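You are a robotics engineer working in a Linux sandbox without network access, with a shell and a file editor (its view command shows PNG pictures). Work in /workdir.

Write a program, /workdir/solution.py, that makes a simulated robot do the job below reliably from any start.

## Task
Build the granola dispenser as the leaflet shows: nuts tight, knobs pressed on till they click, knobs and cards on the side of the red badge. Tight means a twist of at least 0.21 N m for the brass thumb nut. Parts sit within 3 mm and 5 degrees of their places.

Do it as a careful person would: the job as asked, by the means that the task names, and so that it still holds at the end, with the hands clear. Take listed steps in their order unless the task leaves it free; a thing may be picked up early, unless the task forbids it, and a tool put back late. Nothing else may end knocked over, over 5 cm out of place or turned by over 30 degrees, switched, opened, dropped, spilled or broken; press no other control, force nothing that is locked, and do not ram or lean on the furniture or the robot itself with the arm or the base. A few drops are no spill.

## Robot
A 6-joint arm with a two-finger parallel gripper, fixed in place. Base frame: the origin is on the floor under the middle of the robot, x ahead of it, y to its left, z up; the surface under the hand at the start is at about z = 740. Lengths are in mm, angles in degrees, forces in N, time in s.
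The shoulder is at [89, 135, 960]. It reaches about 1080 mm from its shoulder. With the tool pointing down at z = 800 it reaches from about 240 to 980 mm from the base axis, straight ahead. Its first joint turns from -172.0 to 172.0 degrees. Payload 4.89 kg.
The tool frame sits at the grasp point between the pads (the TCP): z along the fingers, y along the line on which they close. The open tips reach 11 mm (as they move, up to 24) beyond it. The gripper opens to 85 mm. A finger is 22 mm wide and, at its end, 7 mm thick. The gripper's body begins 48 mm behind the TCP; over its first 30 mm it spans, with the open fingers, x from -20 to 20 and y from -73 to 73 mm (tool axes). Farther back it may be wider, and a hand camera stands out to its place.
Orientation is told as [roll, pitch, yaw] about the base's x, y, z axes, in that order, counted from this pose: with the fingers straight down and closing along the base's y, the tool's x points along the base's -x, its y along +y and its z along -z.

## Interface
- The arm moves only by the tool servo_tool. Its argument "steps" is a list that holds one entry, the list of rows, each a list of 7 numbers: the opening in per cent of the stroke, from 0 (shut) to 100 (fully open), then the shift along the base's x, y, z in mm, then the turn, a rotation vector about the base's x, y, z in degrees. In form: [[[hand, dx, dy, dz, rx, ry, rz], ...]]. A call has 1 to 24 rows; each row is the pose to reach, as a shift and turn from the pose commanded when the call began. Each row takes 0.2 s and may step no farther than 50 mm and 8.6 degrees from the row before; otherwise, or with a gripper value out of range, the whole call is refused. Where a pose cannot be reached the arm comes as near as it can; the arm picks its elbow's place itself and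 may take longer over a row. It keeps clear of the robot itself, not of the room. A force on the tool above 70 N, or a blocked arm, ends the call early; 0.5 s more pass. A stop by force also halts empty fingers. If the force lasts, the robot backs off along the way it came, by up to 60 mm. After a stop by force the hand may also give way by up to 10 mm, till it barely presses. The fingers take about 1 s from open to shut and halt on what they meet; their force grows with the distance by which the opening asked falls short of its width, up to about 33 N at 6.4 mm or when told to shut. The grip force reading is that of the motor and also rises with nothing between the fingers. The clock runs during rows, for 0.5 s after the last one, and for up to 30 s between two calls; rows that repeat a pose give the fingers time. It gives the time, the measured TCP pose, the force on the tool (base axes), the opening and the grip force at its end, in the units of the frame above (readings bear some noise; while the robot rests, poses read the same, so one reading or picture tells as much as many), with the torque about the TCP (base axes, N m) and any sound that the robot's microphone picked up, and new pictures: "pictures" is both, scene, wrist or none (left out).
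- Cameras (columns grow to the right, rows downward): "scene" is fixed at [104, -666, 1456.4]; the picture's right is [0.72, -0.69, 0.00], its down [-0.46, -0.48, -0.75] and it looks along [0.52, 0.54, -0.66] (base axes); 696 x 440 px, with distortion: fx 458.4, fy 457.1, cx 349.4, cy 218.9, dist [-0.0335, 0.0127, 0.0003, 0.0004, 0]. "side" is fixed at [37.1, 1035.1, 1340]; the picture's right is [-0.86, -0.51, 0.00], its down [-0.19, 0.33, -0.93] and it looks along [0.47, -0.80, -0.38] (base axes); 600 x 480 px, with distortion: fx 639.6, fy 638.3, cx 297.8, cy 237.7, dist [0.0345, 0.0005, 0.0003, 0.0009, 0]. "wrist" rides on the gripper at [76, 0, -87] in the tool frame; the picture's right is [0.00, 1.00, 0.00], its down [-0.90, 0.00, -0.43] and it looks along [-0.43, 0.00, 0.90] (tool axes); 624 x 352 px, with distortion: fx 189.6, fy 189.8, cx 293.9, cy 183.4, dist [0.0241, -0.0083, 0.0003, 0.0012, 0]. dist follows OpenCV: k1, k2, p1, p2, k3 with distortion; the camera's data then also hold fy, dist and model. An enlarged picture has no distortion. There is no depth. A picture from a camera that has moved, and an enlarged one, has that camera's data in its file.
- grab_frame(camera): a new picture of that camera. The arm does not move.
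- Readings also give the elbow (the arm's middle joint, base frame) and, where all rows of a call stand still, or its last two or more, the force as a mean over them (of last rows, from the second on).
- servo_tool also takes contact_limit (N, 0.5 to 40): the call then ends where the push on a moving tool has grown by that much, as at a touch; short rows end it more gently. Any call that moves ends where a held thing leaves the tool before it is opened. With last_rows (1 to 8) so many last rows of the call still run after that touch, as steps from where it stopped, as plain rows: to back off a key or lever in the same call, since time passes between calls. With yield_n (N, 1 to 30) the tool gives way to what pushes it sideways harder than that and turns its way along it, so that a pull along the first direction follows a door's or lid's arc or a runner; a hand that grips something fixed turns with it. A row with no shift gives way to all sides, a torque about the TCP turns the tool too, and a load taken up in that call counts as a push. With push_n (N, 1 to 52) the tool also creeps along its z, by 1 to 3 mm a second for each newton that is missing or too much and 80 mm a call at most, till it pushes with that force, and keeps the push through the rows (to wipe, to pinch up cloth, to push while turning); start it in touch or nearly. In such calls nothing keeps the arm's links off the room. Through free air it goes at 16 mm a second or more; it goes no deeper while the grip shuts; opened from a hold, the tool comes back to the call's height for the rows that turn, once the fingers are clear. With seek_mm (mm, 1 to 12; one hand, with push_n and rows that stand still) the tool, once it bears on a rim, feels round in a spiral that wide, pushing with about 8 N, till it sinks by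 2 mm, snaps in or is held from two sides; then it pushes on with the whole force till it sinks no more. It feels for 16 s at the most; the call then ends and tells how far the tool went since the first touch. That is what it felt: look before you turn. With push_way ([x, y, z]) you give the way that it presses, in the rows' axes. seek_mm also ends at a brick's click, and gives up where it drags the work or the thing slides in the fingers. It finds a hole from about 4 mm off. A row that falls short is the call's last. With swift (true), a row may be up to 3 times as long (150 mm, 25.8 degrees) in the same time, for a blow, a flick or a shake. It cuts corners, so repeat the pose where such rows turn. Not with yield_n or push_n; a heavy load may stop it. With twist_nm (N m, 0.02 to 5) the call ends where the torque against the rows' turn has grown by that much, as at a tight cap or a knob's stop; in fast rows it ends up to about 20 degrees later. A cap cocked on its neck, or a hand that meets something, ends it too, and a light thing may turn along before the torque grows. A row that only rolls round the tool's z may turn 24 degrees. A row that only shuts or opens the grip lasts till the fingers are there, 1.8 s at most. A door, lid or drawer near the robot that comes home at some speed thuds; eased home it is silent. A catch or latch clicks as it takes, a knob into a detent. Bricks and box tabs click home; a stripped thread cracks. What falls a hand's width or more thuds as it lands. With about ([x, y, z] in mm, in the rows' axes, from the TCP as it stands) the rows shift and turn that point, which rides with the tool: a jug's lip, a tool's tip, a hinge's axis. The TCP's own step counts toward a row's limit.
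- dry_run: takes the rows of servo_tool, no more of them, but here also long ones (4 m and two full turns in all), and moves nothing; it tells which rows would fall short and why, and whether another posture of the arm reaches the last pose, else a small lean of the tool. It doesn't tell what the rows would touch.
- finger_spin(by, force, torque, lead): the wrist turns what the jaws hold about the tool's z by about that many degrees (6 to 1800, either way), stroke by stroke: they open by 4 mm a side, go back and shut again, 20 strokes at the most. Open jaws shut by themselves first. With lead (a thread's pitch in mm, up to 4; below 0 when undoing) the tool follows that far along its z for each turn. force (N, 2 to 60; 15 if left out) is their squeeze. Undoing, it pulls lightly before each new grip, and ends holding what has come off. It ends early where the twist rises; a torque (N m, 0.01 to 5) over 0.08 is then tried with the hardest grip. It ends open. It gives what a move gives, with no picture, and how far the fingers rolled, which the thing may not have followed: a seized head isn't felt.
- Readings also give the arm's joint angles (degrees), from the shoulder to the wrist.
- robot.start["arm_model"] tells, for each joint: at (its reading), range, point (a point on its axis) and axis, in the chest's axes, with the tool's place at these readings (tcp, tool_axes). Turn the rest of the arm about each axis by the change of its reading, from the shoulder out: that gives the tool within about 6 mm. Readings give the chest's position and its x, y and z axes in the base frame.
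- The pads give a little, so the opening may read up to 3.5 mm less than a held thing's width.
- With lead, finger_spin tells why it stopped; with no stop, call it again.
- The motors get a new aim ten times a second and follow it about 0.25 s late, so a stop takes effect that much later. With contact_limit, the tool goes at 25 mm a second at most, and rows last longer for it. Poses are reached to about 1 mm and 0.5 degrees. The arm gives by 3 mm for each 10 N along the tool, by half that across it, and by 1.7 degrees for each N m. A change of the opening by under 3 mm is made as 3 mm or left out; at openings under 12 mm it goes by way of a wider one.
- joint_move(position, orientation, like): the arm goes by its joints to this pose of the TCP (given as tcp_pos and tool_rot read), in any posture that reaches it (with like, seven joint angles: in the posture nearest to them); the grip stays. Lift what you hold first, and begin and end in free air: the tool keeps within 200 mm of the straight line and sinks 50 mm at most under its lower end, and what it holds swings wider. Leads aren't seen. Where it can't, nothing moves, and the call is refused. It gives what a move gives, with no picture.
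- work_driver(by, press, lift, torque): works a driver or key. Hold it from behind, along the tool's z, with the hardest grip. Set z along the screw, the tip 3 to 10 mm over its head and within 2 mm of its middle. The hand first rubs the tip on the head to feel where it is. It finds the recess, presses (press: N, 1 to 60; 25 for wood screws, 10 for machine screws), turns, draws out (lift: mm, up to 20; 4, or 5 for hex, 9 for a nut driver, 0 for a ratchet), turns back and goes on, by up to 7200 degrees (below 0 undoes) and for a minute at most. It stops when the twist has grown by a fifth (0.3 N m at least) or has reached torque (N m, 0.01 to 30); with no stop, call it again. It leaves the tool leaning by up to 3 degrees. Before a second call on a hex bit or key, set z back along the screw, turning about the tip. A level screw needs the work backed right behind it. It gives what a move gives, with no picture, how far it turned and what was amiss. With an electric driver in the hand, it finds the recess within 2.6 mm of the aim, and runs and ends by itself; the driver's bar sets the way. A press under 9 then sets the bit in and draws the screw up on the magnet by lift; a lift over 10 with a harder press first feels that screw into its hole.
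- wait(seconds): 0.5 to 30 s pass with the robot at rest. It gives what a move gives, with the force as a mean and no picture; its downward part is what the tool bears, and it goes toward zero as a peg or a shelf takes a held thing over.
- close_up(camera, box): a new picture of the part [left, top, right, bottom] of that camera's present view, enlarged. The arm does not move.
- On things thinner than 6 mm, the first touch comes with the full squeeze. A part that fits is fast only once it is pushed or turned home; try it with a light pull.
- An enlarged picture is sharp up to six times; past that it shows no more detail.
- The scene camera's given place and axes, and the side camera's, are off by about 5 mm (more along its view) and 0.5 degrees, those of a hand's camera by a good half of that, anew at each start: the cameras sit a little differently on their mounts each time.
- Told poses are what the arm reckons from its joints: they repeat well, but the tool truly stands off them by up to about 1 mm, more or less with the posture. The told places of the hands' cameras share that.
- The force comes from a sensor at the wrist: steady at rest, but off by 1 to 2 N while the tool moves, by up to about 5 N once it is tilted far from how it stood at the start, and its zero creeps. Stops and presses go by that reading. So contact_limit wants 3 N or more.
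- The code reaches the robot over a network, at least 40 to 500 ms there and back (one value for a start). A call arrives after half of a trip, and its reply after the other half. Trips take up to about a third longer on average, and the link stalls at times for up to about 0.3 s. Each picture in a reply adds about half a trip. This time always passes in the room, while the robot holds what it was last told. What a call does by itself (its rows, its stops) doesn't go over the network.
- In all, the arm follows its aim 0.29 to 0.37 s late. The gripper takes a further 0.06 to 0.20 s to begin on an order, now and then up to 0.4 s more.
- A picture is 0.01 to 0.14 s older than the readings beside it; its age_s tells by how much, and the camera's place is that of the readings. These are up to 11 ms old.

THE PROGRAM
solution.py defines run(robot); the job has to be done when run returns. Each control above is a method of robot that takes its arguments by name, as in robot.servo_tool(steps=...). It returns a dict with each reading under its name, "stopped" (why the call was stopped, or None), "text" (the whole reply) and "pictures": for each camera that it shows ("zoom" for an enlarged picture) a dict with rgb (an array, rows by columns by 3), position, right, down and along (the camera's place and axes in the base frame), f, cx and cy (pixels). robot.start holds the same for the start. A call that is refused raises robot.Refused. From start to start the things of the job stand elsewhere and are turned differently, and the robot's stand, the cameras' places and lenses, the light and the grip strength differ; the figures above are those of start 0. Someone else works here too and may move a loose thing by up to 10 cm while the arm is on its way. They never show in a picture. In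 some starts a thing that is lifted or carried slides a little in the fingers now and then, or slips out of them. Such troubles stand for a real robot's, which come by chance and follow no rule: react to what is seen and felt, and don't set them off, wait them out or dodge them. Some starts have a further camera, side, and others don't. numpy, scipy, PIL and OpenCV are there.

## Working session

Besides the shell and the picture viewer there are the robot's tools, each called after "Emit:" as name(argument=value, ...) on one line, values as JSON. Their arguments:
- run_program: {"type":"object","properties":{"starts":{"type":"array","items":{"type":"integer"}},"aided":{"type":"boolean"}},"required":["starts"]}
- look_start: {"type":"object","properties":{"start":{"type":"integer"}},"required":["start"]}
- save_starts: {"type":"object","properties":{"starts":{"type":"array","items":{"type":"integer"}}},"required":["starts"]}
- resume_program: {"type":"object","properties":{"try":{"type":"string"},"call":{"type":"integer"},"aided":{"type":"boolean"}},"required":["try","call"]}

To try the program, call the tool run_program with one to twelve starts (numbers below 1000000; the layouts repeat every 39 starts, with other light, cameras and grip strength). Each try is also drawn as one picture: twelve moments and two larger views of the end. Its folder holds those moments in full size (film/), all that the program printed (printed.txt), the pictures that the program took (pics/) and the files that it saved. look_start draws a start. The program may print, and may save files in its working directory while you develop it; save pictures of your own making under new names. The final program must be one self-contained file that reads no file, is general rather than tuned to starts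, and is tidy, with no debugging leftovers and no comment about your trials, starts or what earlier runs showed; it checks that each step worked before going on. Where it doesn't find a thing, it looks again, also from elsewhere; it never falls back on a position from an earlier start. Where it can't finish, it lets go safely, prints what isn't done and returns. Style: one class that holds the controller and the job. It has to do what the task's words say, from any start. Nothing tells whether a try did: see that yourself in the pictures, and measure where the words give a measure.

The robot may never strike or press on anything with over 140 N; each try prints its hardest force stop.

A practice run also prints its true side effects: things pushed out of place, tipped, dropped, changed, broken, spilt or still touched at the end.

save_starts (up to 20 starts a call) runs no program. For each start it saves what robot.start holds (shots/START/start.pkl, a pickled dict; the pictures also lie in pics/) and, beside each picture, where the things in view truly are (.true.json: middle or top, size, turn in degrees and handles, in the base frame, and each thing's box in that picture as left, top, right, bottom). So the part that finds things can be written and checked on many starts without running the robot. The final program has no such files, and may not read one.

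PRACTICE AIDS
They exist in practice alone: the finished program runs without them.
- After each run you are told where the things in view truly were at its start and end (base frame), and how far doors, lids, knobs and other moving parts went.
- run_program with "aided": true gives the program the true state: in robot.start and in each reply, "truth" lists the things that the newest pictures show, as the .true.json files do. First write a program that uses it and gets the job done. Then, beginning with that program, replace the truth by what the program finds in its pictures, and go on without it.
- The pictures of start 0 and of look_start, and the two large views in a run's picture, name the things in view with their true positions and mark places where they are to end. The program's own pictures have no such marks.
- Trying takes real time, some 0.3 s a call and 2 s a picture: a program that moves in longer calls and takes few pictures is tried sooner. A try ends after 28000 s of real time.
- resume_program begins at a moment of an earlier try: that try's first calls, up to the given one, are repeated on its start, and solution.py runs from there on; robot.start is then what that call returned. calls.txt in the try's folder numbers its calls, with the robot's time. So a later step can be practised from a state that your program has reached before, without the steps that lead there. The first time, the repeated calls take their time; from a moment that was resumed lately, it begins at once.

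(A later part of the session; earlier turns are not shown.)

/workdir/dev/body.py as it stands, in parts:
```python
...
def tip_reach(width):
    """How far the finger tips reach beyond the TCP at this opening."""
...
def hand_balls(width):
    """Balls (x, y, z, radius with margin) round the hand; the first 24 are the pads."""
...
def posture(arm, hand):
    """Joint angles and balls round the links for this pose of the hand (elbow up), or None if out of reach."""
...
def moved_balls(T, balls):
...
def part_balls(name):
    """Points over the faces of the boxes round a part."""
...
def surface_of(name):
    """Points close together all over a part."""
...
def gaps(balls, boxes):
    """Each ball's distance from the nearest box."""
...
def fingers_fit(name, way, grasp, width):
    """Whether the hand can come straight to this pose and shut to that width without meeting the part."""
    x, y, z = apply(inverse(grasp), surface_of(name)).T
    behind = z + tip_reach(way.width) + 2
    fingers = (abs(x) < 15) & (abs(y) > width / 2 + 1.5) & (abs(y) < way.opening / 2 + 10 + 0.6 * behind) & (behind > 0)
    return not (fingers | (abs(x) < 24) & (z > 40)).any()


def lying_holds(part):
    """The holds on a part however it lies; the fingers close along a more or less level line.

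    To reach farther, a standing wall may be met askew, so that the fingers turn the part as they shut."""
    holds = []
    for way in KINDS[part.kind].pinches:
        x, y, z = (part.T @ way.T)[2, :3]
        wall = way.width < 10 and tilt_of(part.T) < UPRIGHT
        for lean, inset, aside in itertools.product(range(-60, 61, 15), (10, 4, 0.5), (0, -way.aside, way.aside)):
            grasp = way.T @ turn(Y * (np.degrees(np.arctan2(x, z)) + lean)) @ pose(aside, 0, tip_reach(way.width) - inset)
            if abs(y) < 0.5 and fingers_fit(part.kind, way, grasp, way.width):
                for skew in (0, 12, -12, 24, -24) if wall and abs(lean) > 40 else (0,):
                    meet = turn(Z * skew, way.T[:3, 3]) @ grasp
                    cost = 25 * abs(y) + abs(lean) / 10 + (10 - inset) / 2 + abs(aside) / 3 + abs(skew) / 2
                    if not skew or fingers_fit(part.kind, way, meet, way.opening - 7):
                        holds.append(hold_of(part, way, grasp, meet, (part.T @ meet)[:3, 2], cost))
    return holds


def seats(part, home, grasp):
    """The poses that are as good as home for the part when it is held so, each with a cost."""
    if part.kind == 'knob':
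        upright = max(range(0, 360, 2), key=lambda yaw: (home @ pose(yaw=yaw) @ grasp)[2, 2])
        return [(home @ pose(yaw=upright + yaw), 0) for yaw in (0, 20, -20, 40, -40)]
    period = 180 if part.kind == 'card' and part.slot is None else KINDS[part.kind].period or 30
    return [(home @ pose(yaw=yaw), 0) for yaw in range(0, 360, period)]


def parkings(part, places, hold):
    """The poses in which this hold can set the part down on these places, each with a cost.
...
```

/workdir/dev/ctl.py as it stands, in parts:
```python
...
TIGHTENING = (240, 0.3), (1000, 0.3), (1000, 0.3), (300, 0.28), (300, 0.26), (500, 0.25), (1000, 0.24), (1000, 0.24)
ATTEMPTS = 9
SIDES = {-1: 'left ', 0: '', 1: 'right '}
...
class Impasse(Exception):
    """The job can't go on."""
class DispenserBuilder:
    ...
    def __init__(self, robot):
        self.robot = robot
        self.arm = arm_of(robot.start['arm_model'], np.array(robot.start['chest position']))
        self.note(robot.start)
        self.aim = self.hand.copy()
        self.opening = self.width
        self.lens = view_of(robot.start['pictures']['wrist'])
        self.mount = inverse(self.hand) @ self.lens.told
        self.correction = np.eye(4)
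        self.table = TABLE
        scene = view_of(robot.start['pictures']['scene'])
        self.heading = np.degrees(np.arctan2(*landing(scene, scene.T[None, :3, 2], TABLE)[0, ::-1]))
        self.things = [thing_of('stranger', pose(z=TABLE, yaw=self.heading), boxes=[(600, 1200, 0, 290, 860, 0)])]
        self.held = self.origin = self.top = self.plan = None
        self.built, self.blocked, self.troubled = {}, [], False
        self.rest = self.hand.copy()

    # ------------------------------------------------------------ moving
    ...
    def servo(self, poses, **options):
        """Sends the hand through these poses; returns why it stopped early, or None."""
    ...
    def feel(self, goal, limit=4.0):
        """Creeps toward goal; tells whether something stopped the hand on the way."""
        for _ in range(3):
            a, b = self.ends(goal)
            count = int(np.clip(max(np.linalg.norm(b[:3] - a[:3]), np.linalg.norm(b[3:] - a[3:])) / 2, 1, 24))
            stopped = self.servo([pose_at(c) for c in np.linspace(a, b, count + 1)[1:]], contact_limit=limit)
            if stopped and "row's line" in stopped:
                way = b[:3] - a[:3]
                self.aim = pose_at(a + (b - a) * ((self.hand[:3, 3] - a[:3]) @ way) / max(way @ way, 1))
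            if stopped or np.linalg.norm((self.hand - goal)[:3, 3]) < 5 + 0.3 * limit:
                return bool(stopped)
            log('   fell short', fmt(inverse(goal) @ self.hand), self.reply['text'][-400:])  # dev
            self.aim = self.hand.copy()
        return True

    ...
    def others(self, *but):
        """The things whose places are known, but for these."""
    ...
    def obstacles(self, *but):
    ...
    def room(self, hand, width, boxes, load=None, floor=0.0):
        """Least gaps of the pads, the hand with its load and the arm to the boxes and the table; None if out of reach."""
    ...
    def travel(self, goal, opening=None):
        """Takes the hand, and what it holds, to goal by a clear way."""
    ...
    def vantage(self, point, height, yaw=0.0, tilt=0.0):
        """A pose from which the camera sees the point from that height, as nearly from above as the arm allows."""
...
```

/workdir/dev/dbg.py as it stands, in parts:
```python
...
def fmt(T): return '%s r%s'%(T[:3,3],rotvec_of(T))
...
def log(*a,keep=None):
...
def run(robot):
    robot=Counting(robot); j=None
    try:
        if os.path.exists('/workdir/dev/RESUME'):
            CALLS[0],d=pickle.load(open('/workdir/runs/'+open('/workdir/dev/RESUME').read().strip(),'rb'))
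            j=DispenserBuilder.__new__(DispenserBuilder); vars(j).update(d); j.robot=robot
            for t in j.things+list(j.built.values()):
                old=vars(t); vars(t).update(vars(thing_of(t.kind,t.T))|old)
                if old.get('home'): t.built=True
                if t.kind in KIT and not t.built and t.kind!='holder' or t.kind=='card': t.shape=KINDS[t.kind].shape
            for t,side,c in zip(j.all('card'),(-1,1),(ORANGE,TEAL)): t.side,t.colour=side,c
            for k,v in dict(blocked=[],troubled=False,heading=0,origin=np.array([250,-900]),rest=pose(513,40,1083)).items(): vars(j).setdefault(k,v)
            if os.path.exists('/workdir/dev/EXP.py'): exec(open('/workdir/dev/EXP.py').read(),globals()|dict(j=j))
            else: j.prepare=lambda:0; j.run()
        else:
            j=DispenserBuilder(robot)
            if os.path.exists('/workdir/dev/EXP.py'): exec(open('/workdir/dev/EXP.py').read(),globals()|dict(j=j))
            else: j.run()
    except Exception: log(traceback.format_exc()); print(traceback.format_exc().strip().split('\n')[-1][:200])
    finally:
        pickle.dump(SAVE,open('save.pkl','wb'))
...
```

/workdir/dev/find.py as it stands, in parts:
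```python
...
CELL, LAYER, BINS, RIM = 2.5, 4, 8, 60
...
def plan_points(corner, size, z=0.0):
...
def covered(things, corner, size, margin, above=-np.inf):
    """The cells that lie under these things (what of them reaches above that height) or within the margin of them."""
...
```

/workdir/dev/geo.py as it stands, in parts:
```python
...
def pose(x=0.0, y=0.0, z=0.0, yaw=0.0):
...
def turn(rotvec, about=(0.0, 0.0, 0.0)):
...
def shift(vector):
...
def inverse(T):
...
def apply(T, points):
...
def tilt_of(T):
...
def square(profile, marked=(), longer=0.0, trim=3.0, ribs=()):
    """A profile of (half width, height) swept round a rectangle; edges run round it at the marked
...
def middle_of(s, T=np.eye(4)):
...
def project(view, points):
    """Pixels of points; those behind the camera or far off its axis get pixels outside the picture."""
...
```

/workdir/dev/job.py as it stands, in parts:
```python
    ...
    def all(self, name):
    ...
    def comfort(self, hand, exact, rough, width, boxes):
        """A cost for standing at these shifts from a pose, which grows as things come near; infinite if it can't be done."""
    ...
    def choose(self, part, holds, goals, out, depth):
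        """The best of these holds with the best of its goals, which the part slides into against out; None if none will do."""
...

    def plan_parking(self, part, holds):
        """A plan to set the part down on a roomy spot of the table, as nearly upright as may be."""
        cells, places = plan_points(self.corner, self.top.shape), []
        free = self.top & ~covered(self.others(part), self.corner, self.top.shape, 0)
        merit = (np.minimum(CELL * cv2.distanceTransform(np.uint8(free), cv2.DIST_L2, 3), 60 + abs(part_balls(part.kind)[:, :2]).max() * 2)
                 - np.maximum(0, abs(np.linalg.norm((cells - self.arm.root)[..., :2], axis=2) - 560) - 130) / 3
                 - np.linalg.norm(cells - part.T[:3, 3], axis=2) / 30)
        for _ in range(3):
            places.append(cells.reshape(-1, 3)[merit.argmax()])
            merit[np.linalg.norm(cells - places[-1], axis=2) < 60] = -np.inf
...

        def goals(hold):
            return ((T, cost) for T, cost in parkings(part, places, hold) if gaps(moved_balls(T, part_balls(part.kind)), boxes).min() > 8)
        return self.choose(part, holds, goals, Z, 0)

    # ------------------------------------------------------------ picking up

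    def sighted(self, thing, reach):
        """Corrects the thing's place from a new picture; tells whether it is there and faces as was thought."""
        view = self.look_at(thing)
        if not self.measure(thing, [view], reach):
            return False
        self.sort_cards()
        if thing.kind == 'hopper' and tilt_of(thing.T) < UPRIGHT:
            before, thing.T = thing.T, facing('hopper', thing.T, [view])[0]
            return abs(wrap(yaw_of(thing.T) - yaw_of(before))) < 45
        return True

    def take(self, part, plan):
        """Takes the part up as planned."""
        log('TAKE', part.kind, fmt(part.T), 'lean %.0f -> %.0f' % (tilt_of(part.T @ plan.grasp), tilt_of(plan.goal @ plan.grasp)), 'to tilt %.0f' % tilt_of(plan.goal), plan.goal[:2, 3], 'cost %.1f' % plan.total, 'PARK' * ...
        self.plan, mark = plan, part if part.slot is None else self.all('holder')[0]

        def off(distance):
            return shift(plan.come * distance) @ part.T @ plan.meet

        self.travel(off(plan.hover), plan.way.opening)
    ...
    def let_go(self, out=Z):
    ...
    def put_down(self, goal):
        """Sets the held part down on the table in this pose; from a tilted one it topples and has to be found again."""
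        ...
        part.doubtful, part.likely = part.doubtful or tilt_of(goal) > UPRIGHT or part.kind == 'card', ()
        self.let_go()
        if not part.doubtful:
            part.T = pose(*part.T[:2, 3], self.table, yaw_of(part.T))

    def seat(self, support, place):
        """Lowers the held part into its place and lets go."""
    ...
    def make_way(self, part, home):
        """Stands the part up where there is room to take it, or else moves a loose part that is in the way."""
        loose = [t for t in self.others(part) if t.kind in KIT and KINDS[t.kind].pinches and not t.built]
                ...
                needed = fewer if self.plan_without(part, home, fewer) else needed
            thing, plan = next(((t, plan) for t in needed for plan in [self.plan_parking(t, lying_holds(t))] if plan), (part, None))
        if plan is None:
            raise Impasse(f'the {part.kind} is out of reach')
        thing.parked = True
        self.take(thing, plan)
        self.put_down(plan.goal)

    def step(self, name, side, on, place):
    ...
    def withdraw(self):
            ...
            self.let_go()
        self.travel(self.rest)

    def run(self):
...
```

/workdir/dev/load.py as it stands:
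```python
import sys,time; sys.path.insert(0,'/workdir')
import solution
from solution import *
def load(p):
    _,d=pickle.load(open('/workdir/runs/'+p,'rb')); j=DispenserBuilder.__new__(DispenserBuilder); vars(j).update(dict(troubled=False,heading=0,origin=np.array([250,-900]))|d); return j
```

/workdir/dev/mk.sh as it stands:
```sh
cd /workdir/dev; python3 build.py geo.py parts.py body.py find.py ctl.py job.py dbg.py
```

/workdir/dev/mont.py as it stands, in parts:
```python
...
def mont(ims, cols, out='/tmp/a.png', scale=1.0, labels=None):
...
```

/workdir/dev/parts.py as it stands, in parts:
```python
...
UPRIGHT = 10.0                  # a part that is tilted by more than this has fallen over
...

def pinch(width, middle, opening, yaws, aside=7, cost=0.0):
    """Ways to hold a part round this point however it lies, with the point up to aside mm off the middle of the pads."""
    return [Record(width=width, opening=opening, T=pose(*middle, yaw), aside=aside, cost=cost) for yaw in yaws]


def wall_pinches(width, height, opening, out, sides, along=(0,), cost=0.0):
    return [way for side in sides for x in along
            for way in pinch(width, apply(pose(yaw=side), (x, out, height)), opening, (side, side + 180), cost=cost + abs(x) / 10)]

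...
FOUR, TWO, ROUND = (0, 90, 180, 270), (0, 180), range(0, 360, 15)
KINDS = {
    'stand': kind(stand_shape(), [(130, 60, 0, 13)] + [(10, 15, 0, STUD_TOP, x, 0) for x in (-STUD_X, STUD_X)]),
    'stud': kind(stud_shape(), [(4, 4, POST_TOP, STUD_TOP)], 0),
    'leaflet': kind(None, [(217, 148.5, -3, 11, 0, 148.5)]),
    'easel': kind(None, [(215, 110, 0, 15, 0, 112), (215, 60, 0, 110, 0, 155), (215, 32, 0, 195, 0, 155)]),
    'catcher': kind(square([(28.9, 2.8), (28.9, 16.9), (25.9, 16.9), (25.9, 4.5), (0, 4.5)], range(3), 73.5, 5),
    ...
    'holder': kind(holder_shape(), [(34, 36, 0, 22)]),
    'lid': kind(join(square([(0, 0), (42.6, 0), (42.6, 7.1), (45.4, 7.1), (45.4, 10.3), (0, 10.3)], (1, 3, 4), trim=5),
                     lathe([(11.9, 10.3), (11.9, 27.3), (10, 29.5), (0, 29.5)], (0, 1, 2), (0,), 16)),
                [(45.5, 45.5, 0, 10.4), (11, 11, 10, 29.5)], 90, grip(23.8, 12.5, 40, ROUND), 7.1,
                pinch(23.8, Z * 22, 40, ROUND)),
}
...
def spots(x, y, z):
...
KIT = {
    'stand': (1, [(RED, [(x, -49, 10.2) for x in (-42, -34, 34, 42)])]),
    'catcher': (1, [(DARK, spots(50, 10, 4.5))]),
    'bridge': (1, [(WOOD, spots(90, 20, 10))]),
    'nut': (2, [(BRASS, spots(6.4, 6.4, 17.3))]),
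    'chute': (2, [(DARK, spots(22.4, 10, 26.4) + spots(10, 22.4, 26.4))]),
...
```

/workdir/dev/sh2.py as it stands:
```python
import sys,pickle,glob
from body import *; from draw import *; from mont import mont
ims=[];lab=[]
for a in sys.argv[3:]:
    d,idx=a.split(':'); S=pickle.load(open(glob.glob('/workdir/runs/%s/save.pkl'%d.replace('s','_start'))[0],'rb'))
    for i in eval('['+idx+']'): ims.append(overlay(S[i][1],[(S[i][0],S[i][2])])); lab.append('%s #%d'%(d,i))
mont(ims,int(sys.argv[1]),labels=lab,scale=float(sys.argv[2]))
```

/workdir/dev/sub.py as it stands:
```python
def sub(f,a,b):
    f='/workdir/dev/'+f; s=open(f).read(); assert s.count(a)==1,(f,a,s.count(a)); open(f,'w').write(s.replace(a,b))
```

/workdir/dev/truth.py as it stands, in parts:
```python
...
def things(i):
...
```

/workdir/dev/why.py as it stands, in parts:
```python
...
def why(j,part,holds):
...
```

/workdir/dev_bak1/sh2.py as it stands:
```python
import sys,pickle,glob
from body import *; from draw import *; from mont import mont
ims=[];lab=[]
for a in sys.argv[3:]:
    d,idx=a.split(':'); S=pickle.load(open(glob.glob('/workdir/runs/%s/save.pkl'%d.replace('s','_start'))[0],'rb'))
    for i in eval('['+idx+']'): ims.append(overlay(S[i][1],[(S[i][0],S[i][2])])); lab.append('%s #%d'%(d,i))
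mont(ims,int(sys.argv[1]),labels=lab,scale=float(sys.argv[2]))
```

```bash
cd /workdir/dev && mkdir -p bak45 && cp geo.py parts.py body.py find.py ctl.py job.py dbg.py bak45/ && cat > e1.py <<'E'
from sub import sub
s=open('job.py').read()
a=s.index('    def plan_parking'); b=s.index('        for _ in range(3):\n            places.append')
s=s[:a]+'''    def roominess(self, part, *shunned):
        """How well each cell of the table suits the part: roomy, in easy reach, away from the stand and these things."""
        cells, size = plan_points(self.corner, self.top.shape), abs(part_balls(part.kind)[:, :2]).max()
        free = np.pad(self.top & ~covered(self.others(part), self.corner, self.top.shape, 0), 1)
        return (np.minimum(CELL * cv2.distanceTransform(np.uint8(free), cv2.DIST_L2, 3)[1:-1, 1:-1], 60 + 2 * size)
                - np.maximum(0, abs(np.linalg.norm((cells - self.arm.root)[..., :2], axis=2) - 560) - 130) / 3
                - sum(np.maximum(0, 330 - np.linalg.norm(cells - t.T[:3, 3], axis=2)) / 4 for t in (*self.all('stand'), *shunned)))

    def plan_parking(self, part, holds, *shunned):
        """A plan to set the part down on a roomy spot of the table, as nearly upright as may be."""
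        cells, places = plan_points(self.corner, self.top.shape), []
        merit = self.roominess(part, *shunned) - np.linalg.norm(cells - part.T[:3, 3], axis=2) / 30
'''+s[b:]
open('job.py','w').write(s)
sub('job.py','''        return self.choose(part, holds, goals, Z, 0)
''','''        return self.choose(part, holds, goals, Z, 0)

    def plan_dragging(self, part):
        """Where to put the shut finger tips on a part that can't be taken, and how to draw it to a better spot."""
        boxes, merit, points = self.obstacles(part), self.roominess(part), apply(part.T, surface_of(part.kind))
        balls, middle = np.pad(points[::1 + len(points) // 300], ((0, 0), (0, 1))), middle_of(part.shape, part.T)
        top = min(points[points[:, 2] > points[:, 2].max() - 2], key=lambda point: np.linalg.norm(point - middle))
        hands = [hand for hand in touches(top) if self.comfort(hand, (0 * Z,), (Z * 40,), 0, boxes) < np.inf]
        least, best, most = min(gaps(balls, boxes).min() - 1.5, 6), None, 0

        def merit_at(point):
            return merit[tuple(np.clip((point[:2] - self.origin) / CELL, 0, np.array(merit.shape) - 1).astype(int))]

        for way in (pose(yaw=yaw)[:3, 0] for yaw in range(0, 360, 20)):
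            steps = list(itertools.takewhile(lambda step: gaps(moved_balls(shift(step), balls), boxes).min() > least,
                                             np.arange(15, 121, 15)[:, None] * way))
            for count, hand in itertools.product(range(len(steps), 1, -2), hands):
                start, gain = shift(-4 * way) @ hand, merit_at(middle + steps[count - 1]) - merit_at(middle) + 15 * hand[2, 2]
                if gain > most:
                    gain -= self.comfort(start, [0 * Z] + steps[:count], (Z * 40, steps[count - 1] + Z * 40), 0, boxes) / 3
                    best, most = ((start, steps[count - 1]), gain) if gain > most else (best, most)
        return best
''')
sub('job.py','''    def seat(self, support, place):''','''    def drag(self, part, start, step):
        """Draws the part over the table under the finger tips; it then has to be found again."""
        log('DRAG', part.kind, fmt(start), step)  # dev
        self.travel(shift(Z * 40) @ start, 0)
        self.feel(shift(Z * -10) @ start, 3)
        self.feel(shift(step - Z * 0.4) @ self.aim, 9)
        log('   dragged', fmt(self.hand), self.force)  # dev
        part.T, part.doubtful, part.parked, part.likely = shift((self.hand - start)[:3, 3] * (1, 1, 0)) @ part.T, True, False, ()
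        self.feel(shift(Z * 45) @ self.aim, 12)

    def seat(self, support, place):''')
sub('job.py','''[self.plan_parking(t, lying_holds(t))] if plan), (part, None))
        if plan is None:
            raise Impasse(f'the {part.kind} is out of reach')
        thing.parked = True
        self.take(thing, plan)
        self.put_down(plan.goal)
''','''[self.plan_parking(t, lying_holds(t), part)] if plan), (part, None))
        if plan:
            thing.parked = True
            self.take(thing, plan)
            return self.put_down(plan.goal)
        plan = self.plan_dragging(part)
        if plan is None:
            raise Impasse(f'the {part.kind} is out of reach')
        return self.drag(part, *plan)
''')
sub('job.py','''"""Stands the part up where there is room to take it, or else moves a loose part that is in the way."""''','''"""Stands the part up where there is room to take it, or moves a loose part out of the way, or drags it out."""''')
sub('body.py','''def seats(part''','''def touches(point):
    """Poses of the shut hand, upright or leaning, whose lowest edge is on this point."""
    tips = np.array(spots(11, 7, -tip_reach(0)))
    for lean, (toward, yaw) in itertools.product((0, 15, 30, 45), itertools.product(range(0, 360, 30), TWO)):
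        hand = pose(yaw=toward) @ turn(Y * lean) @ pose(yaw=yaw)
        corners = apply(hand, tips)
        yield shift(point - corners[corners[:, 2] < corners[:, 2].min() + 1].mean(0)) @ hand


def seats(part''')
sub('job.py','''        self.travel(self.rest)
''','''        self.travel(next(hand for height in (520, 450, 380) for hand in [self.vantage(self.rest, height, self.heading)] if hand is not None))
''')
sub('ctl.py','''        self.rest = self.hand.copy()
''','''''')
sub('ctl.py','ATTEMPTS = 9','ATTEMPTS = 12')
E
python3 e1.py; grep -n "rest" job.py ctl.py dbg.py | cut -c1-170
```

```text
job.py:612:        self.travel(next(hand for height in (520, 450, 380) for hand in [self.vantage(self.rest, height, self.heading)] if hand is not None))
ctl.py:85:        """A move through free air; the aim learns from where the hand comes to rest."""
ctl.py:165:                rest = self.route(pose_at(aside), goal, width, load, ())
ctl.py:166:                return rest and [a] + rest
dbg.py:35:            for k,v in dict(blocked=[],troubled=False,heading=0,origin=np.array([250,-900]),rest=pose(513,40,1083)).items(): vars(j).setdefault(k,v)
```

```bash
cd /workdir/dev && python3 - <<'E'
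from sub import sub
sub('job.py','''        self.travel(next(hand for height in (520, 450, 380) for hand in [self.vantage(self.rest, height, self.heading)] if hand is not None))
''','''        self.travel(pose(*self.arm.root[:2], self.table, self.heading) @ pose(450, 0, 480))
''')
sub('dbg.py',',rest=pose(513,40,1083)','')
E
sh mk.sh; cat > f2.py <<'E'
from why import *
j=load('045_start59/ck_lid1.pkl'); T=pose(*j.arm.root[:2], j.table, j.heading) @ pose(450, 0, 480); print(j.room(T,40,j.obstacles()), posture(j.arm,T).joints, j.arm.root)
for ck,k,a,b in (('045_start66/ck_tr504.pkl','hopper',[922.85,182.79,755.92],[-45.14,37.46,-73.31]),('044_start24/ck_tr109.pkl','bridge',[673.62,-48.1,748.22],[10.2,-9.88,-89.74])):
    j=load(ck); p=[t for t in j.all(k) if not t.built][0]; p.doubtful=False; p.T=shift(a)@turn(np.array(b))
    print(why(j,p,lying_holds(p))); t=time.time(); pl=j.plan_dragging(p); print(pl and (fmt(pl[0]),tilt_of(pl[0]),pl[1]),time.time()-t)
    if pl: p.T=shift(pl[1])@p.T; print(why(j,p,lying_holds(p)))
E
python3 f2.py
```

```text
(np.float64(222.70488808536808), np.float64(232.10956818515334), np.float64(308.3402904866076)) [-44.15  -7.29  85.41  78.12  90.   -17.32] [ 59.9  -0.1 960. ]
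Counter({(3, 'reach0'): 380, (39.4, 'reach0'): 9, (39.4, 'hand-stand0'): 4, (39.4, 'hand-bridge0'): 3, (39.4, 'hand-table0'): 2})
('[972.86 220.28 882.76] r[  3.93 -14.65  29.83]', np.float64(14.99999999999997), array([-112.76,   41.04,    0.  ])) 0.4086134433746338
Counter({(3, 'reach0'): 354, (3, 'arm-hopper0'): 16, (3, 'ok'): 10, (39.4, 'reach0'): 9, (39.4, 'ok'): 5, (39.4, 'hand-table0'): 3, (39.4, 'pads-table0'): 1})
Counter({(72, 'pads-catcher0'): 300, (72, 'pads-table0'): 100, (56.4, 'ok'): 65, (72, 'hand-table0'): 29, (56.4, 'pads-stand0'): 10, (72, 'hand-stand0'): 7, (56.4, 'hand-table0'): 3, (56.4, 'reach0'): 3, (56.4, 'arm-table0'): 3, (56.4, 'pads-table0'): 2})
('[702.03 -46.86 791.18] r[ 0. 15.  0.]', np.float64(15.000000000000018), array([-112.76,  -41.04,    0.  ])) 1.1197409629821777
Counter({(72, 'pads-table0'): 254, (72, 'ok'): 130, (56.4, 'ok'): 77, (72, 'hand-table0'): 27, (72, 'hand-wheel0'): 25, (56.4, 'hand-table0'): 3, (56.4, 'reach3'): 3, (56.4, 'pads-table0'): 2, (56.4, 'hand-stand0'): 1})
```

```bash
cd /workdir/dev && echo 045_start66/ck_tr504.pkl > RESUME; sed -n '504,505p' ../runs/045_start66/calls.txt | cut -c1-100
```

```text
504 1301.0 s servo_tool
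505 1304.6 s servo_tool
```

Emit:
resume_program(try="045_start66", call=504)

```text
start 66: the program ran to its end; ended at 2546 s after 480 calls; force stops 0; side effects: none; picture: runs/046_start66/film.png
truly, at the start (base frame, mm): crumb catcher middle [630.0, -7.0, 748.0], turned -92.0 degrees; wooden bridge middle [723.0, 4.0, 745.0], turned -88.0 degrees; dispenser chute middle [660.0, 367.0, 758.0], turned 176.0 degrees; wheel housing middle [780.0, 219.0, 770.0], turned 41.0 degrees; hopper seal middle [772.0, 405.0, 747.0], turned -139.0 degrees; clear hopper middle [934.0, 218.0, 792.0], turned -105.0 degrees; hopper lid middle [903.0, 354.0, 754.0], turned -147.0 degrees; paddle wheel middle [631.0, 203.0, 759.0], turned -79.0 degrees; orange granola card middle [680.0, -296.0, 771.0], turned -77.0 degrees; dispenser chute middle [769.0, -183.0, 758.0], turned -85.0 degrees; wheel housing middle [656.0, -428.0, 770.0], turned 157.0 degrees; hopper seal middle [1079.0, -228.0, 747.0], turned -48.0 degrees; clear hopper middle [922.0, -212.0, 792.0], turned 165.0 degrees; hopper lid middle [811.0, -371.0, 754.0], turned -88.0 degrees; paddle wheel middle [628.0, -189.0, 759.0], turned -94.0 degrees; teal muesli card middle [723.0, -286.0, 771.0], turned -77.0 degrees
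truly, at the end (base frame, mm): crumb catcher middle [846.0, 1.0, 759.0], turned -89.0 degrees; wooden bridge middle [846.0, 0.0, 843.0], turned -90.0 degrees; dispenser chute middle [845.0, 51.0, 844.0], turned 90.0 degrees; wheel housing middle [845.0, 51.0, 885.0], turned 90.0 degrees; hopper seal middle [845.0, 51.0, 917.0], turned 180.0 degrees; clear hopper middle [842.0, -51.0, 964.0], turned -90.0 degrees; hopper lid middle [713.0, 289.0, 754.0], turned -109.0 degrees; paddle wheel middle [835.0, 52.0, 888.0], turned -90.0 degrees; orange granola card middle [796.0, 52.0, 1014.0], turned -91.0 degrees; dispenser chute middle [846.0, -52.0, 844.0], turned -180.0 degrees; wheel housing middle [847.0, -52.0, 885.0], turned 90.0 degrees; hopper seal middle [846.0, -51.0, 917.0], turned -90.0 degrees; clear hopper middle [841.0, 51.0, 964.0], turned -90.0 degrees; hopper lid middle [811.0, -371.0, 754.0], turned -88.0 degrees; paddle wheel middle [837.0, -52.0, 888.0], turned -90.0 degrees; teal muesli card middle [797.0, -51.0, 1014.0], turned -91.0 degrees
While fitting the lid: the lid slipped out of the fingers.
Stopped: the lid could not be fitted.
Not done: left lid, right lid.
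```

```bash
cd /workdir/dev; ls RESUME; ls ../runs | tail -2; grep -E 'TAKE|DRAG|dragged|TROUBLE|confirm|look for|checkpoint' ../runs/046_start66/log.txt | cut -c1-170 | head -70
```

```text
RESUME
045_start66
046_start66
 504 checkpoint hopper 1
 504 look for hopper [920.28 211.1  868.48] r[   0.05    0.47 -106.04]
 523    confirm hopper 3 [922.91 182.6  755.91] r[-45.14  37.43 -73.28] #0
 523 DRAG hopper [972.86 220.12 882.76] r[  3.93 -14.65  29.83] [-112.76   41.04    0.  ]
 527    dragged [860.3 261.8 877.8] r[  4.13 -14.7   29.75] [0.4 0.  0. ]
 528 look for hopper [810.35 224.28 755.91] r[-45.14  37.43 -73.28]
 549    confirm hopper 4 [911.89 172.52 756.01] r[-49.55  27.29 -53.19] #1
 549 DRAG hopper [975.63 172.37 882.92] r[ -3.93 -14.65 -29.83] [-120.    0.    0.]
 553    dragged [856.  172.4 877.9] r[ -3.99 -14.75 -30.12] [0.5 0.2 0.5]
 554 look for hopper [792.26 172.55 756.01] r[-49.55  27.29 -53.19]
 575    confirm hopper 4 [831.28 231.63 755.64] r[ -33.64   54.97 -106.77] #2
 575 TAKE hopper [831.28 231.63 755.64] r[ -33.64   54.97 -106.77] lean 0 -> 54 to tilt 0 [721.2 270.1] cost 35.6 PARK width 3 t 1530.5
 596 TAKE hopper [721.24 270.8  740.66] r[  0.     0.   -89.91] lean 0 -> 0 to tilt 0 [846.98 -50.99] cost 0.5 PARK width 3 t 1590.0
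 619 checkpoint card -1
 626 TAKE card [ 680.66 -295.74  745.66] r[  0.     0.   -76.69] lean 0 -> 0 to tilt 0 [797.38  51.89] cost 2.5  width 3 t 1647.8
 648 checkpoint card 1
 654 TAKE card [ 723.78 -286.96  745.66] r[  0.    0.  -77.2] lean 0 -> 0 to tilt 0 [798.09 -49.97] cost 2.4  width 3 t 1704.6
 676 checkpoint lid -1
 682 TAKE lid [902.01 353.9  740.66] r[ 0.    0.   32.76] lean 0 -> 0 to tilt 0 [844.81  50.82] cost 4.8  width 23.8 t 1759.2
 697 TROUBLE the lid slipped out of the fingers
 697 look for lid [ 840.35  106.62 1062.36] r[-0.07  0.04  6.22]
 715    confirm lid 3 [ 844.87   38.05 1039.42] r[ 103.09 -102.4   -41.77] #40
 725    confirm lid 4 [717.37 283.07 768.57] r[148.28 101.03  -2.33] #41
 729 DRAG lid [718.06 279.13 792.77] r[0. 0. 0.] [-5.21 29.54  0.  ]
 732    dragged [712.6 308.6 786.2] r[-0.2 -0.2  0.1] [ 0.9 -0.1  0.3]
 733 look for lid [711.91 312.54 768.57] r[148.28 101.03  -2.33]
 754    confirm lid 4 [717.15 283.42 768.53] r[-147.02 -100.92    1.58] #44
 754 DRAG lid [717.84 279.48 792.73] r[0. 0. 0.] [-5.21 29.54  0.  ]
 757    dragged [712.  308.2 786.4] r[ 0.2 -0.1 -0.2] [ 0.6 -0.4 -0.3]
 758 look for lid [711.31 312.14 768.53] r[-147.02 -100.92    1.58]
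 779    confirm lid 4 [717.03 283.98 768.73] r[-146.82 -101.49    1.69] #45
 779 DRAG lid [717.72 280.04 792.93] r[0. 0. 0.] [-5.21 29.54  0.  ]
 782    dragged [712.3 309.7 785.4] r[ 0.1 -0.  -0.2] [ 0.5 -0.3 -0.3]
 783 look for lid [711.61 313.64 768.73] r[-146.82 -101.49    1.69]
 804    confirm lid 4 [716.33 284.42 768.55] r[-146.06 -102.48    1.66] #46
 804 DRAG lid [717.02 280.48 792.75] r[0. 0. 0.] [-5.21 29.54  0.  ]
 807    dragged [711.9 310.  785.9] r[-0.1 -0.1 -0. ] [ 0.2 -0.8 -0.1]
 808 look for lid [711.21 313.94 768.55] r[-146.06 -102.48    1.66]
 829    confirm lid 4 [716.2  284.99 768.57] r[-147.01 -101.75    1.75] #47
 829 DRAG lid [716.9  281.05 792.77] r[0. 0. 0.] [-5.21 29.54  0.  ]
 832    dragged [711.8 310.5 785.7] r[-0.1 -0.1  0.1] [ 0.5 -0.6 -0.2]
 833 look for lid [711.11 314.44 768.57] r[-147.01 -101.75    1.75]
 854    confirm lid 4 [714.97 285.05 768.62] r[-146.95 -101.47    1.86] #48
 854 DRAG lid [715.66 281.11 792.82] r[0. 0. 0.] [-5.21 29.54  0.  ]
 857    dragged [710.3 310.9 785.8] r[0.1 0.  0. ] [ 1.2 -0.8 -0.1]
 858 look for lid [709.61 314.84 768.62] r[-146.95 -101.47    1.86]
 879    confirm lid 4 [714.9  285.18 768.48] r[-146.79 -101.88    1.7 ] #49
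 879 DRAG lid [715.6  281.25 792.68] r[0. 0. 0.] [-5.21 29.54  0.  ]
 882    dragged [710.6 310.9 785.6] r[-0.1 -0.1  0.1] [ 0.9 -0.9 -0.3]
 883 look for lid [709.91 314.84 768.48] r[-146.79 -101.88    1.7 ]
 904    confirm lid 4 [714.7  286.06 768.37] r[-146.59 -101.78    1.62] #50
 904 DRAG lid [715.4  282.12 792.57] r[0. 0. 0.] [-5.21 29.54  0.  ]
 907    dragged [709.9 311.5 785.7] r[-0.1 -0.1  0.1] [ 0.9 -0.6 -0.5]
 908 look for lid [709.21 315.44 768.37] r[-146.59 -101.78    1.62]
 929    confirm lid 4 [714.19 287.45 768.48] r[-146.39 -102.1     1.7 ] #51
 929 DRAG lid [714.88 283.51 792.68] r[0. 0. 0.] [-5.21 29.54  0.  ]
 932    dragged [709.5 313.1 785.8] r[-0.1 -0.   0.1] [ 0.6 -1.  -0.3]
 933 look for lid [708.81 317.04 768.48] r[-146.39 -102.1     1.7 ]
 954    confirm lid 4 [714.13 287.83 768.5 ] r[-176.85   31.11    2.93] #52
 954 DRAG lid [714.83 283.89 792.7 ] r[0. 0. 0.] [-5.21 29.54  0.  ]
 957    dragged [709.8 313.4 785.8] r[-0.1 -0.1 -0.2] [ 0.8 -0.6  0.1]
 958 look for lid [709.11 317.34 768.5 ] r[-176.85   31.11    2.93]
 979    confirm lid 4 [714.17 288.35 768.6 ] r[-146.17 -102.9     1.81] #53
 979 DRAG lid [714.87 284.41 792.8 ] r[0. 0. 0.] [-5.21 29.54  0.  ]
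 982    dragged [710.  313.7 785.9] r[ 0.1  0.2 -0.1] [ 0.9 -0.6 -0.2]
```

```bash
cd /workdir/dev && ls ../runs/046_start66/pics | awk -F_ '$1>=718 && $1<=726' | grep png; cat mont.py | head -20; python3 sh2.py 2 0.8 046s66:40,41,0,1; sed -n '1,400p' ../runs/046_start66/trace.txt | grep -E '^(52[5-8]|55[1-3]|73[0-2]) ' | cut -c1-230
```

```text
719_zoom.png
723_zoom.png
726_zoom.png
import numpy as np, cv2
from PIL import Image
def mont(ims, cols, out='/tmp/a.png', scale=1.0, labels=None):
    ims=[cv2.resize(i,None,fx=scale,fy=scale,interpolation=cv2.INTER_AREA if scale<1 else cv2.INTER_CUBIC) if scale!=1 else i for i in ims]
    ims=[np.dstack([i]*3) if i.ndim==2 else i for i in ims]
    h=max(i.shape[0] for i in ims); w=max(i.shape[1] for i in ims)
    rows=(len(ims)+cols-1)//cols
    o=np.zeros((h*rows,w*cols,3),np.uint8)
    for k,i in enumerate(ims):
        o[h*(k//cols):h*(k//cols)+i.shape[0],w*(k%cols):w*(k%cols)+i.shape[1]]=i
        if labels: cv2.putText(o,str(labels[k]),(w*(k%cols)+3,h*(k//cols)+14),0,0.5,(255,255,0),1,cv2.LINE_AA)
    Image.fromarray(o).save(out)
525 servo_tool {} 11x[   0.     45.79   40.21 -140.     -7.98    1.07   13.91] -> [973.0, 220.3, 922.7] [0.3, -15.0, 29.9] F[0.2, 0.8, 0.4] M[-0.13, 0.03, 0.01] w0.0  []
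526 servo_tool {'contact_limit': 3} 24x[  0.    -0.04  -0.04 -49.98  -0.06  -0.04   0.01] -> [973.0, 220.2, 878.2] [0.3, -15.0, 29.9] F[0.4, 0.5, 1.6] M[-0.13, 0.08, 0.01] w0.0 stopped in row 24: the force on the tool changed by a
527 servo_tool {'contact_limit': 9} 24x[   0.   -112.76   41.04   -0.4    -0.     -0.     -0.  ] -> [860.3, 261.8, 877.8] [0.2, -15.1, 29.9] F[0.4, 0.0, 0.0] M[0.0, 0.06, 0.01] w0.0  []
528 servo_tool {'contact_limit': 12} 22x[ 0.  0.  0. 45.  0. -0. -0.] -> [860.0, 261.7, 922.3] [0.3, -15.0, 29.9] F[0.7, 0.6, -0.4] M[-0.1, 0.07, 0.0] w0.0  []
551 servo_tool {} 4x[  0.    14.74   2.77 -70.     0.     0.     0.  ] -> [975.6, 172.0, 922.8] [0.0, -15.1, -30.3] F[0.6, 0.2, 0.5] M[-0.03, 0.05, 0.02] w0.0  []
552 servo_tool {'contact_limit': 3} 24x[  0.     0.01   0.09 -49.97   0.01   0.02   0.07] -> [976.0, 172.6, 878.4] [0.0, -15.0, -30.3] F[0.4, -0.6, 1.1] M[0.04, 0.03, 0.04] w0.0 stopped in row 24: the force on the tool changed by 
553 servo_tool {'contact_limit': 9} 24x[   0.  -120.     0.    -0.4   -0.    -0.    -0. ] -> [856.0, 172.4, 877.9] [0.0, -15.1, -30.3] F[0.5, 0.2, 0.5] M[-0.03, 0.06, 0.01] w0.0  []
730 servo_tool {} 17x[   0.    -21.88  365.94 -212.63    7.92   42.35   -1.77] -> [718.2, 279.3, 832.3] [-0.2, -0.2, 0.1] F[0.2, 0.0, 0.0] M[0.01, -0.01, 0.03] w0.0  []
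731 servo_tool {'contact_limit': 3} 24x[  0.    -0.03  -0.04 -49.88   0.05   0.05  -0.03] -> [718.0, 279.2, 786.0] [-0.2, -0.2, 0.1] F[0.4, 0.3, 0.4] M[-0.02, -0.02, 0.03] w0.0 stopped in row 24: the force on the tool changed by a
732 servo_tool {'contact_limit': 9} 15x[ 0.   -5.21 29.54 -0.4  -0.    0.   -0.  ] -> [712.6, 308.6, 786.2] [-0.2, -0.2, 0.1] F[0.9, -0.1, 0.3] M[0.05, 0.05, 0.02] w0.0  []
```

View /tmp/a.png

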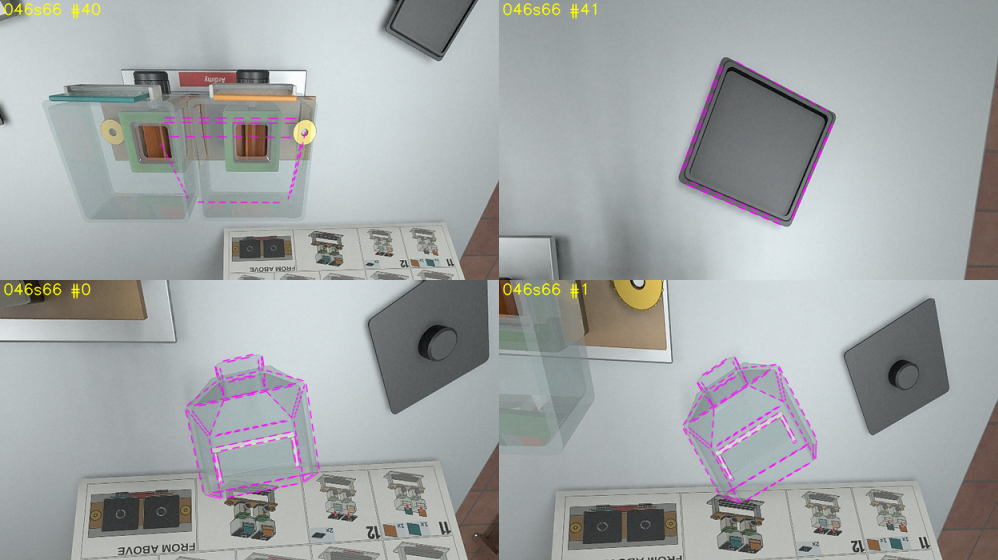

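```bash
cd /workdir/dev && rm -f RESUME; grep -n "^def " geo.py find.py | cut -c1-120 | tr '\n' ';' | cut -c1-3000; echo; sed -n '/^def square/,/^def lathe/p' geo.py; cat > f2.py <<'E'
from load import *
from mont import mont
S=pickle.load(open('/workdir/runs/046_start66/save.pkl','rb'))
ims=[]
for i in (41,44,52):
    sh,v,T=S[i]
    print(i,fmt(T),(inverse(T)@v.T)[:3,3],list(vars(v)))
    for z in (0,7.1):
        x,y=np.meshgrid(np.arange(-52,52,0.25),np.arange(-52,52,0.25))
        p=project(v,apply(T,np.dstack([x,y,0*x+z])))
        ims.append(np.clip(cv2.remap(v.rgb,np.float32(p[...,0]),np.float32(p[...,1]),cv2.INTER_CUBIC)*1.6,0,255).astype(np.uint8))
mont(ims[:2],2)
E
python3 f2.py
```

```text
geo.py:14:def pose(x=0.0, y=0.0, z=0.0, yaw=0.0):;geo.py:20:def turn(rotvec, about=(0.0, 0.0, 0.0)):;geo.py:27:def shift(vector):;geo.py:33:def inverse(T):;geo.py:40:def apply(T, points):;geo.py:44:def rotvec_of(T):;geo.py:48:def yaw_of(T):;geo.py:52:def tilt_of(T):;geo.py:56:def apart(A, B):;geo.py:61:def wrap(angle, period=360.0):;geo.py:65:def unit(v):;geo.py:69:def twisted(T, twist):;geo.py:76:def shape(edges=(), faces=(), rods=()):;geo.py:82:def join(*shapes):;geo.py:87:def placed(s, T):;geo.py:91:def both(s):;geo.py:96:def lofted(rings, marked, trim=0.0, ribs=()):;geo.py:104:def square(profile, marked=(), longer=0.0, trim=3.0, ribs=()):;geo.py:111:def lathe(profile, marked=(), outlined=(), sides=20):;geo.py:121:def block(xs, ys, zs, marked=(), trim=1.0):;geo.py:127:def lines(*edges):;geo.py:131:def corners_of(s, T=np.eye(4)):;geo.py:135:def middle_of(s, T=np.eye(4)):;geo.py:140:def laid(s, tilt, spin=0):;geo.py:146:def skin_of(s, count=120):;geo.py:154:def hidden(points, eye, faces):;geo.py:171:def visible_pieces(s, eye, blockers=None, length=10.0):;geo.py:193:def view_of(picture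):;geo.py:205:def project(view, points):;geo.py:219:def inside(view, pixels, border=2):;geo.py:223:def sample(image, pixels):;geo.py:231:def edge_evidence(s, T, view, reach, length=10.0):;geo.py:268:def twist_rates(evidence, T):;geo.py:274:def stacked(found):;geo.py:282:def agreement(evidence, moved, blur):;geo.py:290:def settle(evidence, rates, start, spread, blurs):;geo.py:304:def fit(s, T, views, reach=3.0, free=FLAT, swing=3.0):;geo.py:336:def fit_lying(s, T, views, reach=3.0, free=FLAT, swing=3.0):;geo.py:343:def proof(s, T, views):;geo.py:349:def calibration(s, T, views):;find.py:9:def slopes(view):;find.py:19:def edge_rays(view):;find.py:32:def rays_of(view, pixels):;find.py:36:def landing(view, rays, height):;find.py:41:def edge_layer(views, rays, height, corner, size):;find.py:66:def edge_volume(views, corner, size, height):;find.py:73:def template(s):;find.py:82:def candidates(s, period, volume, corner, allowed, count):;find.py:101:def tint_of(rgb):;find.py:106:def bare_masks(views):;find.py:120:def showing(views, point, count=4):;find.py:126:def tints_at(points, views):;find.py:137:def colour_share(colour, points, views):;find.py:142:def pocket_merit(T, views):;find.py:149:def facing(name, T, views):;find.py:158:def examine(name, T, views):;find.py:168:def overlap(one, other):;find.py:173:def detect(views, wanted, corner, allowed):;find.py:189:def discount(view, known):;find.py:200:def colour_on(thing, T, views):;find.py:207:def lying(thing, views, corner, allowed, floor, hunches=()):;find.py:226:def print_amount(T, views):;find.py:234:def right_way_up(name, T, views, floor):;find.py:247:def plan_points(corner, size, z=0.0):;find.py:251:def seen_bare(views, masks, points):;find.py:260:def table_top(bare):;find.py:267:def grown(cells, margin):;find.py:271:def find_leaflet(free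, corner, near):;find.py:288:def covered(things, corner, size, margin, above=-np.

def square(profile, marked=(), longer=0.0, trim=3.0, ribs=()):
    """A profile of (half width, height) swept round a rectangle; edges run round it at the marked
    corners of the profile, and up it along the stretches named in ribs."""
    return lofted([[(sx * (r + longer), sy * r, z) for sx, sy in ((1, 1), (-1, 1), (-1, -1), (1, -1))]
                   for r, z in profile], marked, trim, ribs)


def lathe(profile, marked=(), outlined=(), sides=20):
41 [717.37 283.07 768.57] r[148.28 101.03  -2.33] [ -18.8    50.73 -233.05] ['rgb', 'told', 'T', 'size', 'f', 'c', 'dist', 'blockers', 'taken', 'hand', 'fingers']
44 [717.15 283.42 768.53] r[-147.02 -100.92    1.58] [ -11.54   43.14 -234.39] ['rgb', 'told', 'T', 'size', 'f', 'c', 'dist', 'blockers', 'taken', 'hand', 'fingers']
52 [714.13 287.83 768.5 ] r[-176.85   31.11    2.93] [  43.28   13.79 -233.55] ['rgb', 'told', 'T', 'size', 'f', 'c', 'dist', 'blockers', 'taken', 'hand', 'fingers']
```

View /tmp/a.png

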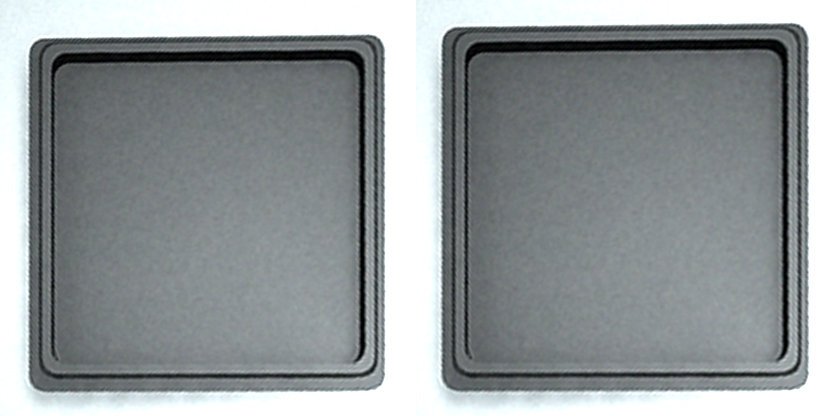

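```bash
cd /workdir/dev && python3 - <<'E'
from sub import sub
sub('parts.py','''square([(0, 0), (42.6, 0), (42.6, 7.1), (45.4, 7.1), (45.4, 10.3), (0, 10.3)], (1, 3, 4), trim=5),''','''square([(0, 7.1), (38.4, 7.1), (38.4, 0), (41.4, 0), (41.4, 7.1), (45.4, 7.1), (45.4, 10.3), (0, 10.3)],
                            (2, 3, 5, 6), trim=5),''')
sub('parts.py','''                pinch(23.8, Z * 22, 40, ROUND)),''','''                pinch(23.8, Z * 22, 40, ROUND) + wall_pinches(3, 0, 16, 39.9, FOUR, cost=10, margin=0.2)),''')
sub('parts.py','''def pinch(width, middle, opening, yaws, aside=7, cost=0.0):
    """Ways to hold a part round this point however it lies, with the point up to aside mm off the middle of the pads."""
    return [Record(width=width, opening=opening, T=pose(*middle, yaw), aside=aside, cost=cost) for yaw in yaws]


def wall_pinches(width, height, opening, out, sides, along=(0,), cost=0.0):
    return [way for side in sides for x in along
            for way in pinch(width, apply(pose(yaw=side), (x, out, height)), opening, (side, side + 180), cost=cost + abs(x) / 10)]''','''def pinch(width, middle, opening, yaws, aside=7, cost=0.0, margin=2.0):
    """Ways to hold a part round this point however it lies, with the point up to aside mm off the middle of the pads."""
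    return [Record(width=width, opening=opening, T=pose(*middle, yaw), aside=aside, cost=cost, margin=margin) for yaw in yaws]


def wall_pinches(width, height, opening, out, sides, along=(0,), cost=0.0, margin=2.0):
    return [way for side in sides for x in along
            for way in pinch(width, apply(pose(yaw=side), (x, out, height)), opening, (side, side + 180), 7, cost + abs(x) / 10, margin)]''')
sub('body.py','''    behind = z + tip_reach(way.width) + 2
    fingers = (abs(x) < 15) &''','''    behind = z + tip_reach(way.width) + way.margin
    fingers = (abs(x) < 11 + 2 * way.margin) &''')
sub('job.py','''        self.feel(shift(step - Z * 0.4) @ self.aim, 9)
''','''        self.servo([shift(step * share) @ self.aim for share in np.clip(np.arange(-5, 19) / 18, 0, 1)], push_n=4, push_way=[0, 0, -1])
        self.aim = self.hand.copy()
''')
sub('job.py','min(gaps(balls, boxes).min() - 1.5, 6), None, 0','min(gaps(balls, boxes).min() - 1.5, 6), None, 20')
sub('job.py','''        self.let_go()
        if not part.doubtful:''','''        self.let_go(Z if tilt_of(goal) < UPRIGHT else self.hand[:3, 2])
        if not part.doubtful:''')
E
sh mk.sh; cat > f2.py <<'E'
from why import *
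j=load('046_start66/ck_tr697.pkl'); p=[t for t in j.all('lid') if t.doubtful][0]; p.doubtful=False; p.shape=KINDS['lid'].shape; p.T=shift([717.37,283.07,768.57])@turn(np.array([148.28,101.03,-2.33]))
H=lying_holds(p); print(why(j,p,H)); pl=j.plan_parking(p,H); print(pl and (fmt(pl.grasp),tilt_of(p.T@pl.grasp),tilt_of(pl.goal),pl.total, apply(pl.grasp,hand_balls(3)[:24,:3])[:,2].max()))
E
python3 f2.py
```

```text
Counter({(3, 'ok'): 195, (3, 'arm-hopper0'): 14, (3, 'arm-card0'): 10, (3, 'reach0'): 8, (3, 'reach1'): 7, (3, 'hand-table0'): 6})
('[-39.9  -17.14 -17.8 ] r[ 90.47  90.47 -52.63]', np.float64(60.01200701240539), np.float64(59.999999999999986), np.float64(69.44909630706624), np.float64(3.724326651382359))
```

```bash
cd /workdir/dev && cat >> f2.py <<'E'
print(sorted({(round(tilt_of(p.T@h.grasp)),round(apply(h.grasp,hand_balls(3)[:24,:3])[:,2].max(),1),round(h.cost,1), round(min([c for T,c in parkings(p,[np.array([600,0,740.])],h)]+[999]))) for h in H if tilt_of(p.T@h.grasp)>40}))
E
python3 f2.py | tail -1 | sed 's/np.float64//g' | cut -c1-900
```

```text
[(45, (3.1), (21.7), 45), (45, (3.2), (21.7), 45), (45, (3.2), (22.3), 45), (45, (5.7), (20.0), 45), (45, (5.7), (20.5), 45), (60, (3.7), (23.2), 30), (60, (3.7), (23.8), 30), (60, (3.8), (23.2), 30), (60, (5.4), (21.5), 30), (60, (5.5), (21.5), 30), (60, (5.5), (22.0), 30)]
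```

```bash
cd /workdir/dev && python3 - <<'E'
from sub import sub
sub('body.py','abs(lean) / 10 + (10 - inset) / 2 + abs(aside) / 3','abs(lean) / 10 + 5 / inset + abs(aside) / 3')
sub('dbg.py',"if t.kind in KIT and not t.built and t.kind!='holder' or t.kind=='card': t.shape","if t.kind in KIT and not t.built and t.kind!='holder' or t.kind in('card','lid'): t.shape")
E
sh mk.sh; python3 f2.py | sed -n 2p | cut -c1-200; cp ../runs/046_start66/ck_tr697.pkl /tmp/; cat > EXP.py <<'E'
j.prepare=lambda:0; j.run()
E
rm EXP.py; echo 045_start66/ck_tr504.pkl > RESUME
```

```text
('[ -4.6  -39.9  -20.88] r[-173.22    0.     48.93]', np.float64(30.002144487871774), np.float64(89.99999999999999), np.float64(69.5985592117616), np.float64(5.501564351248007))
```

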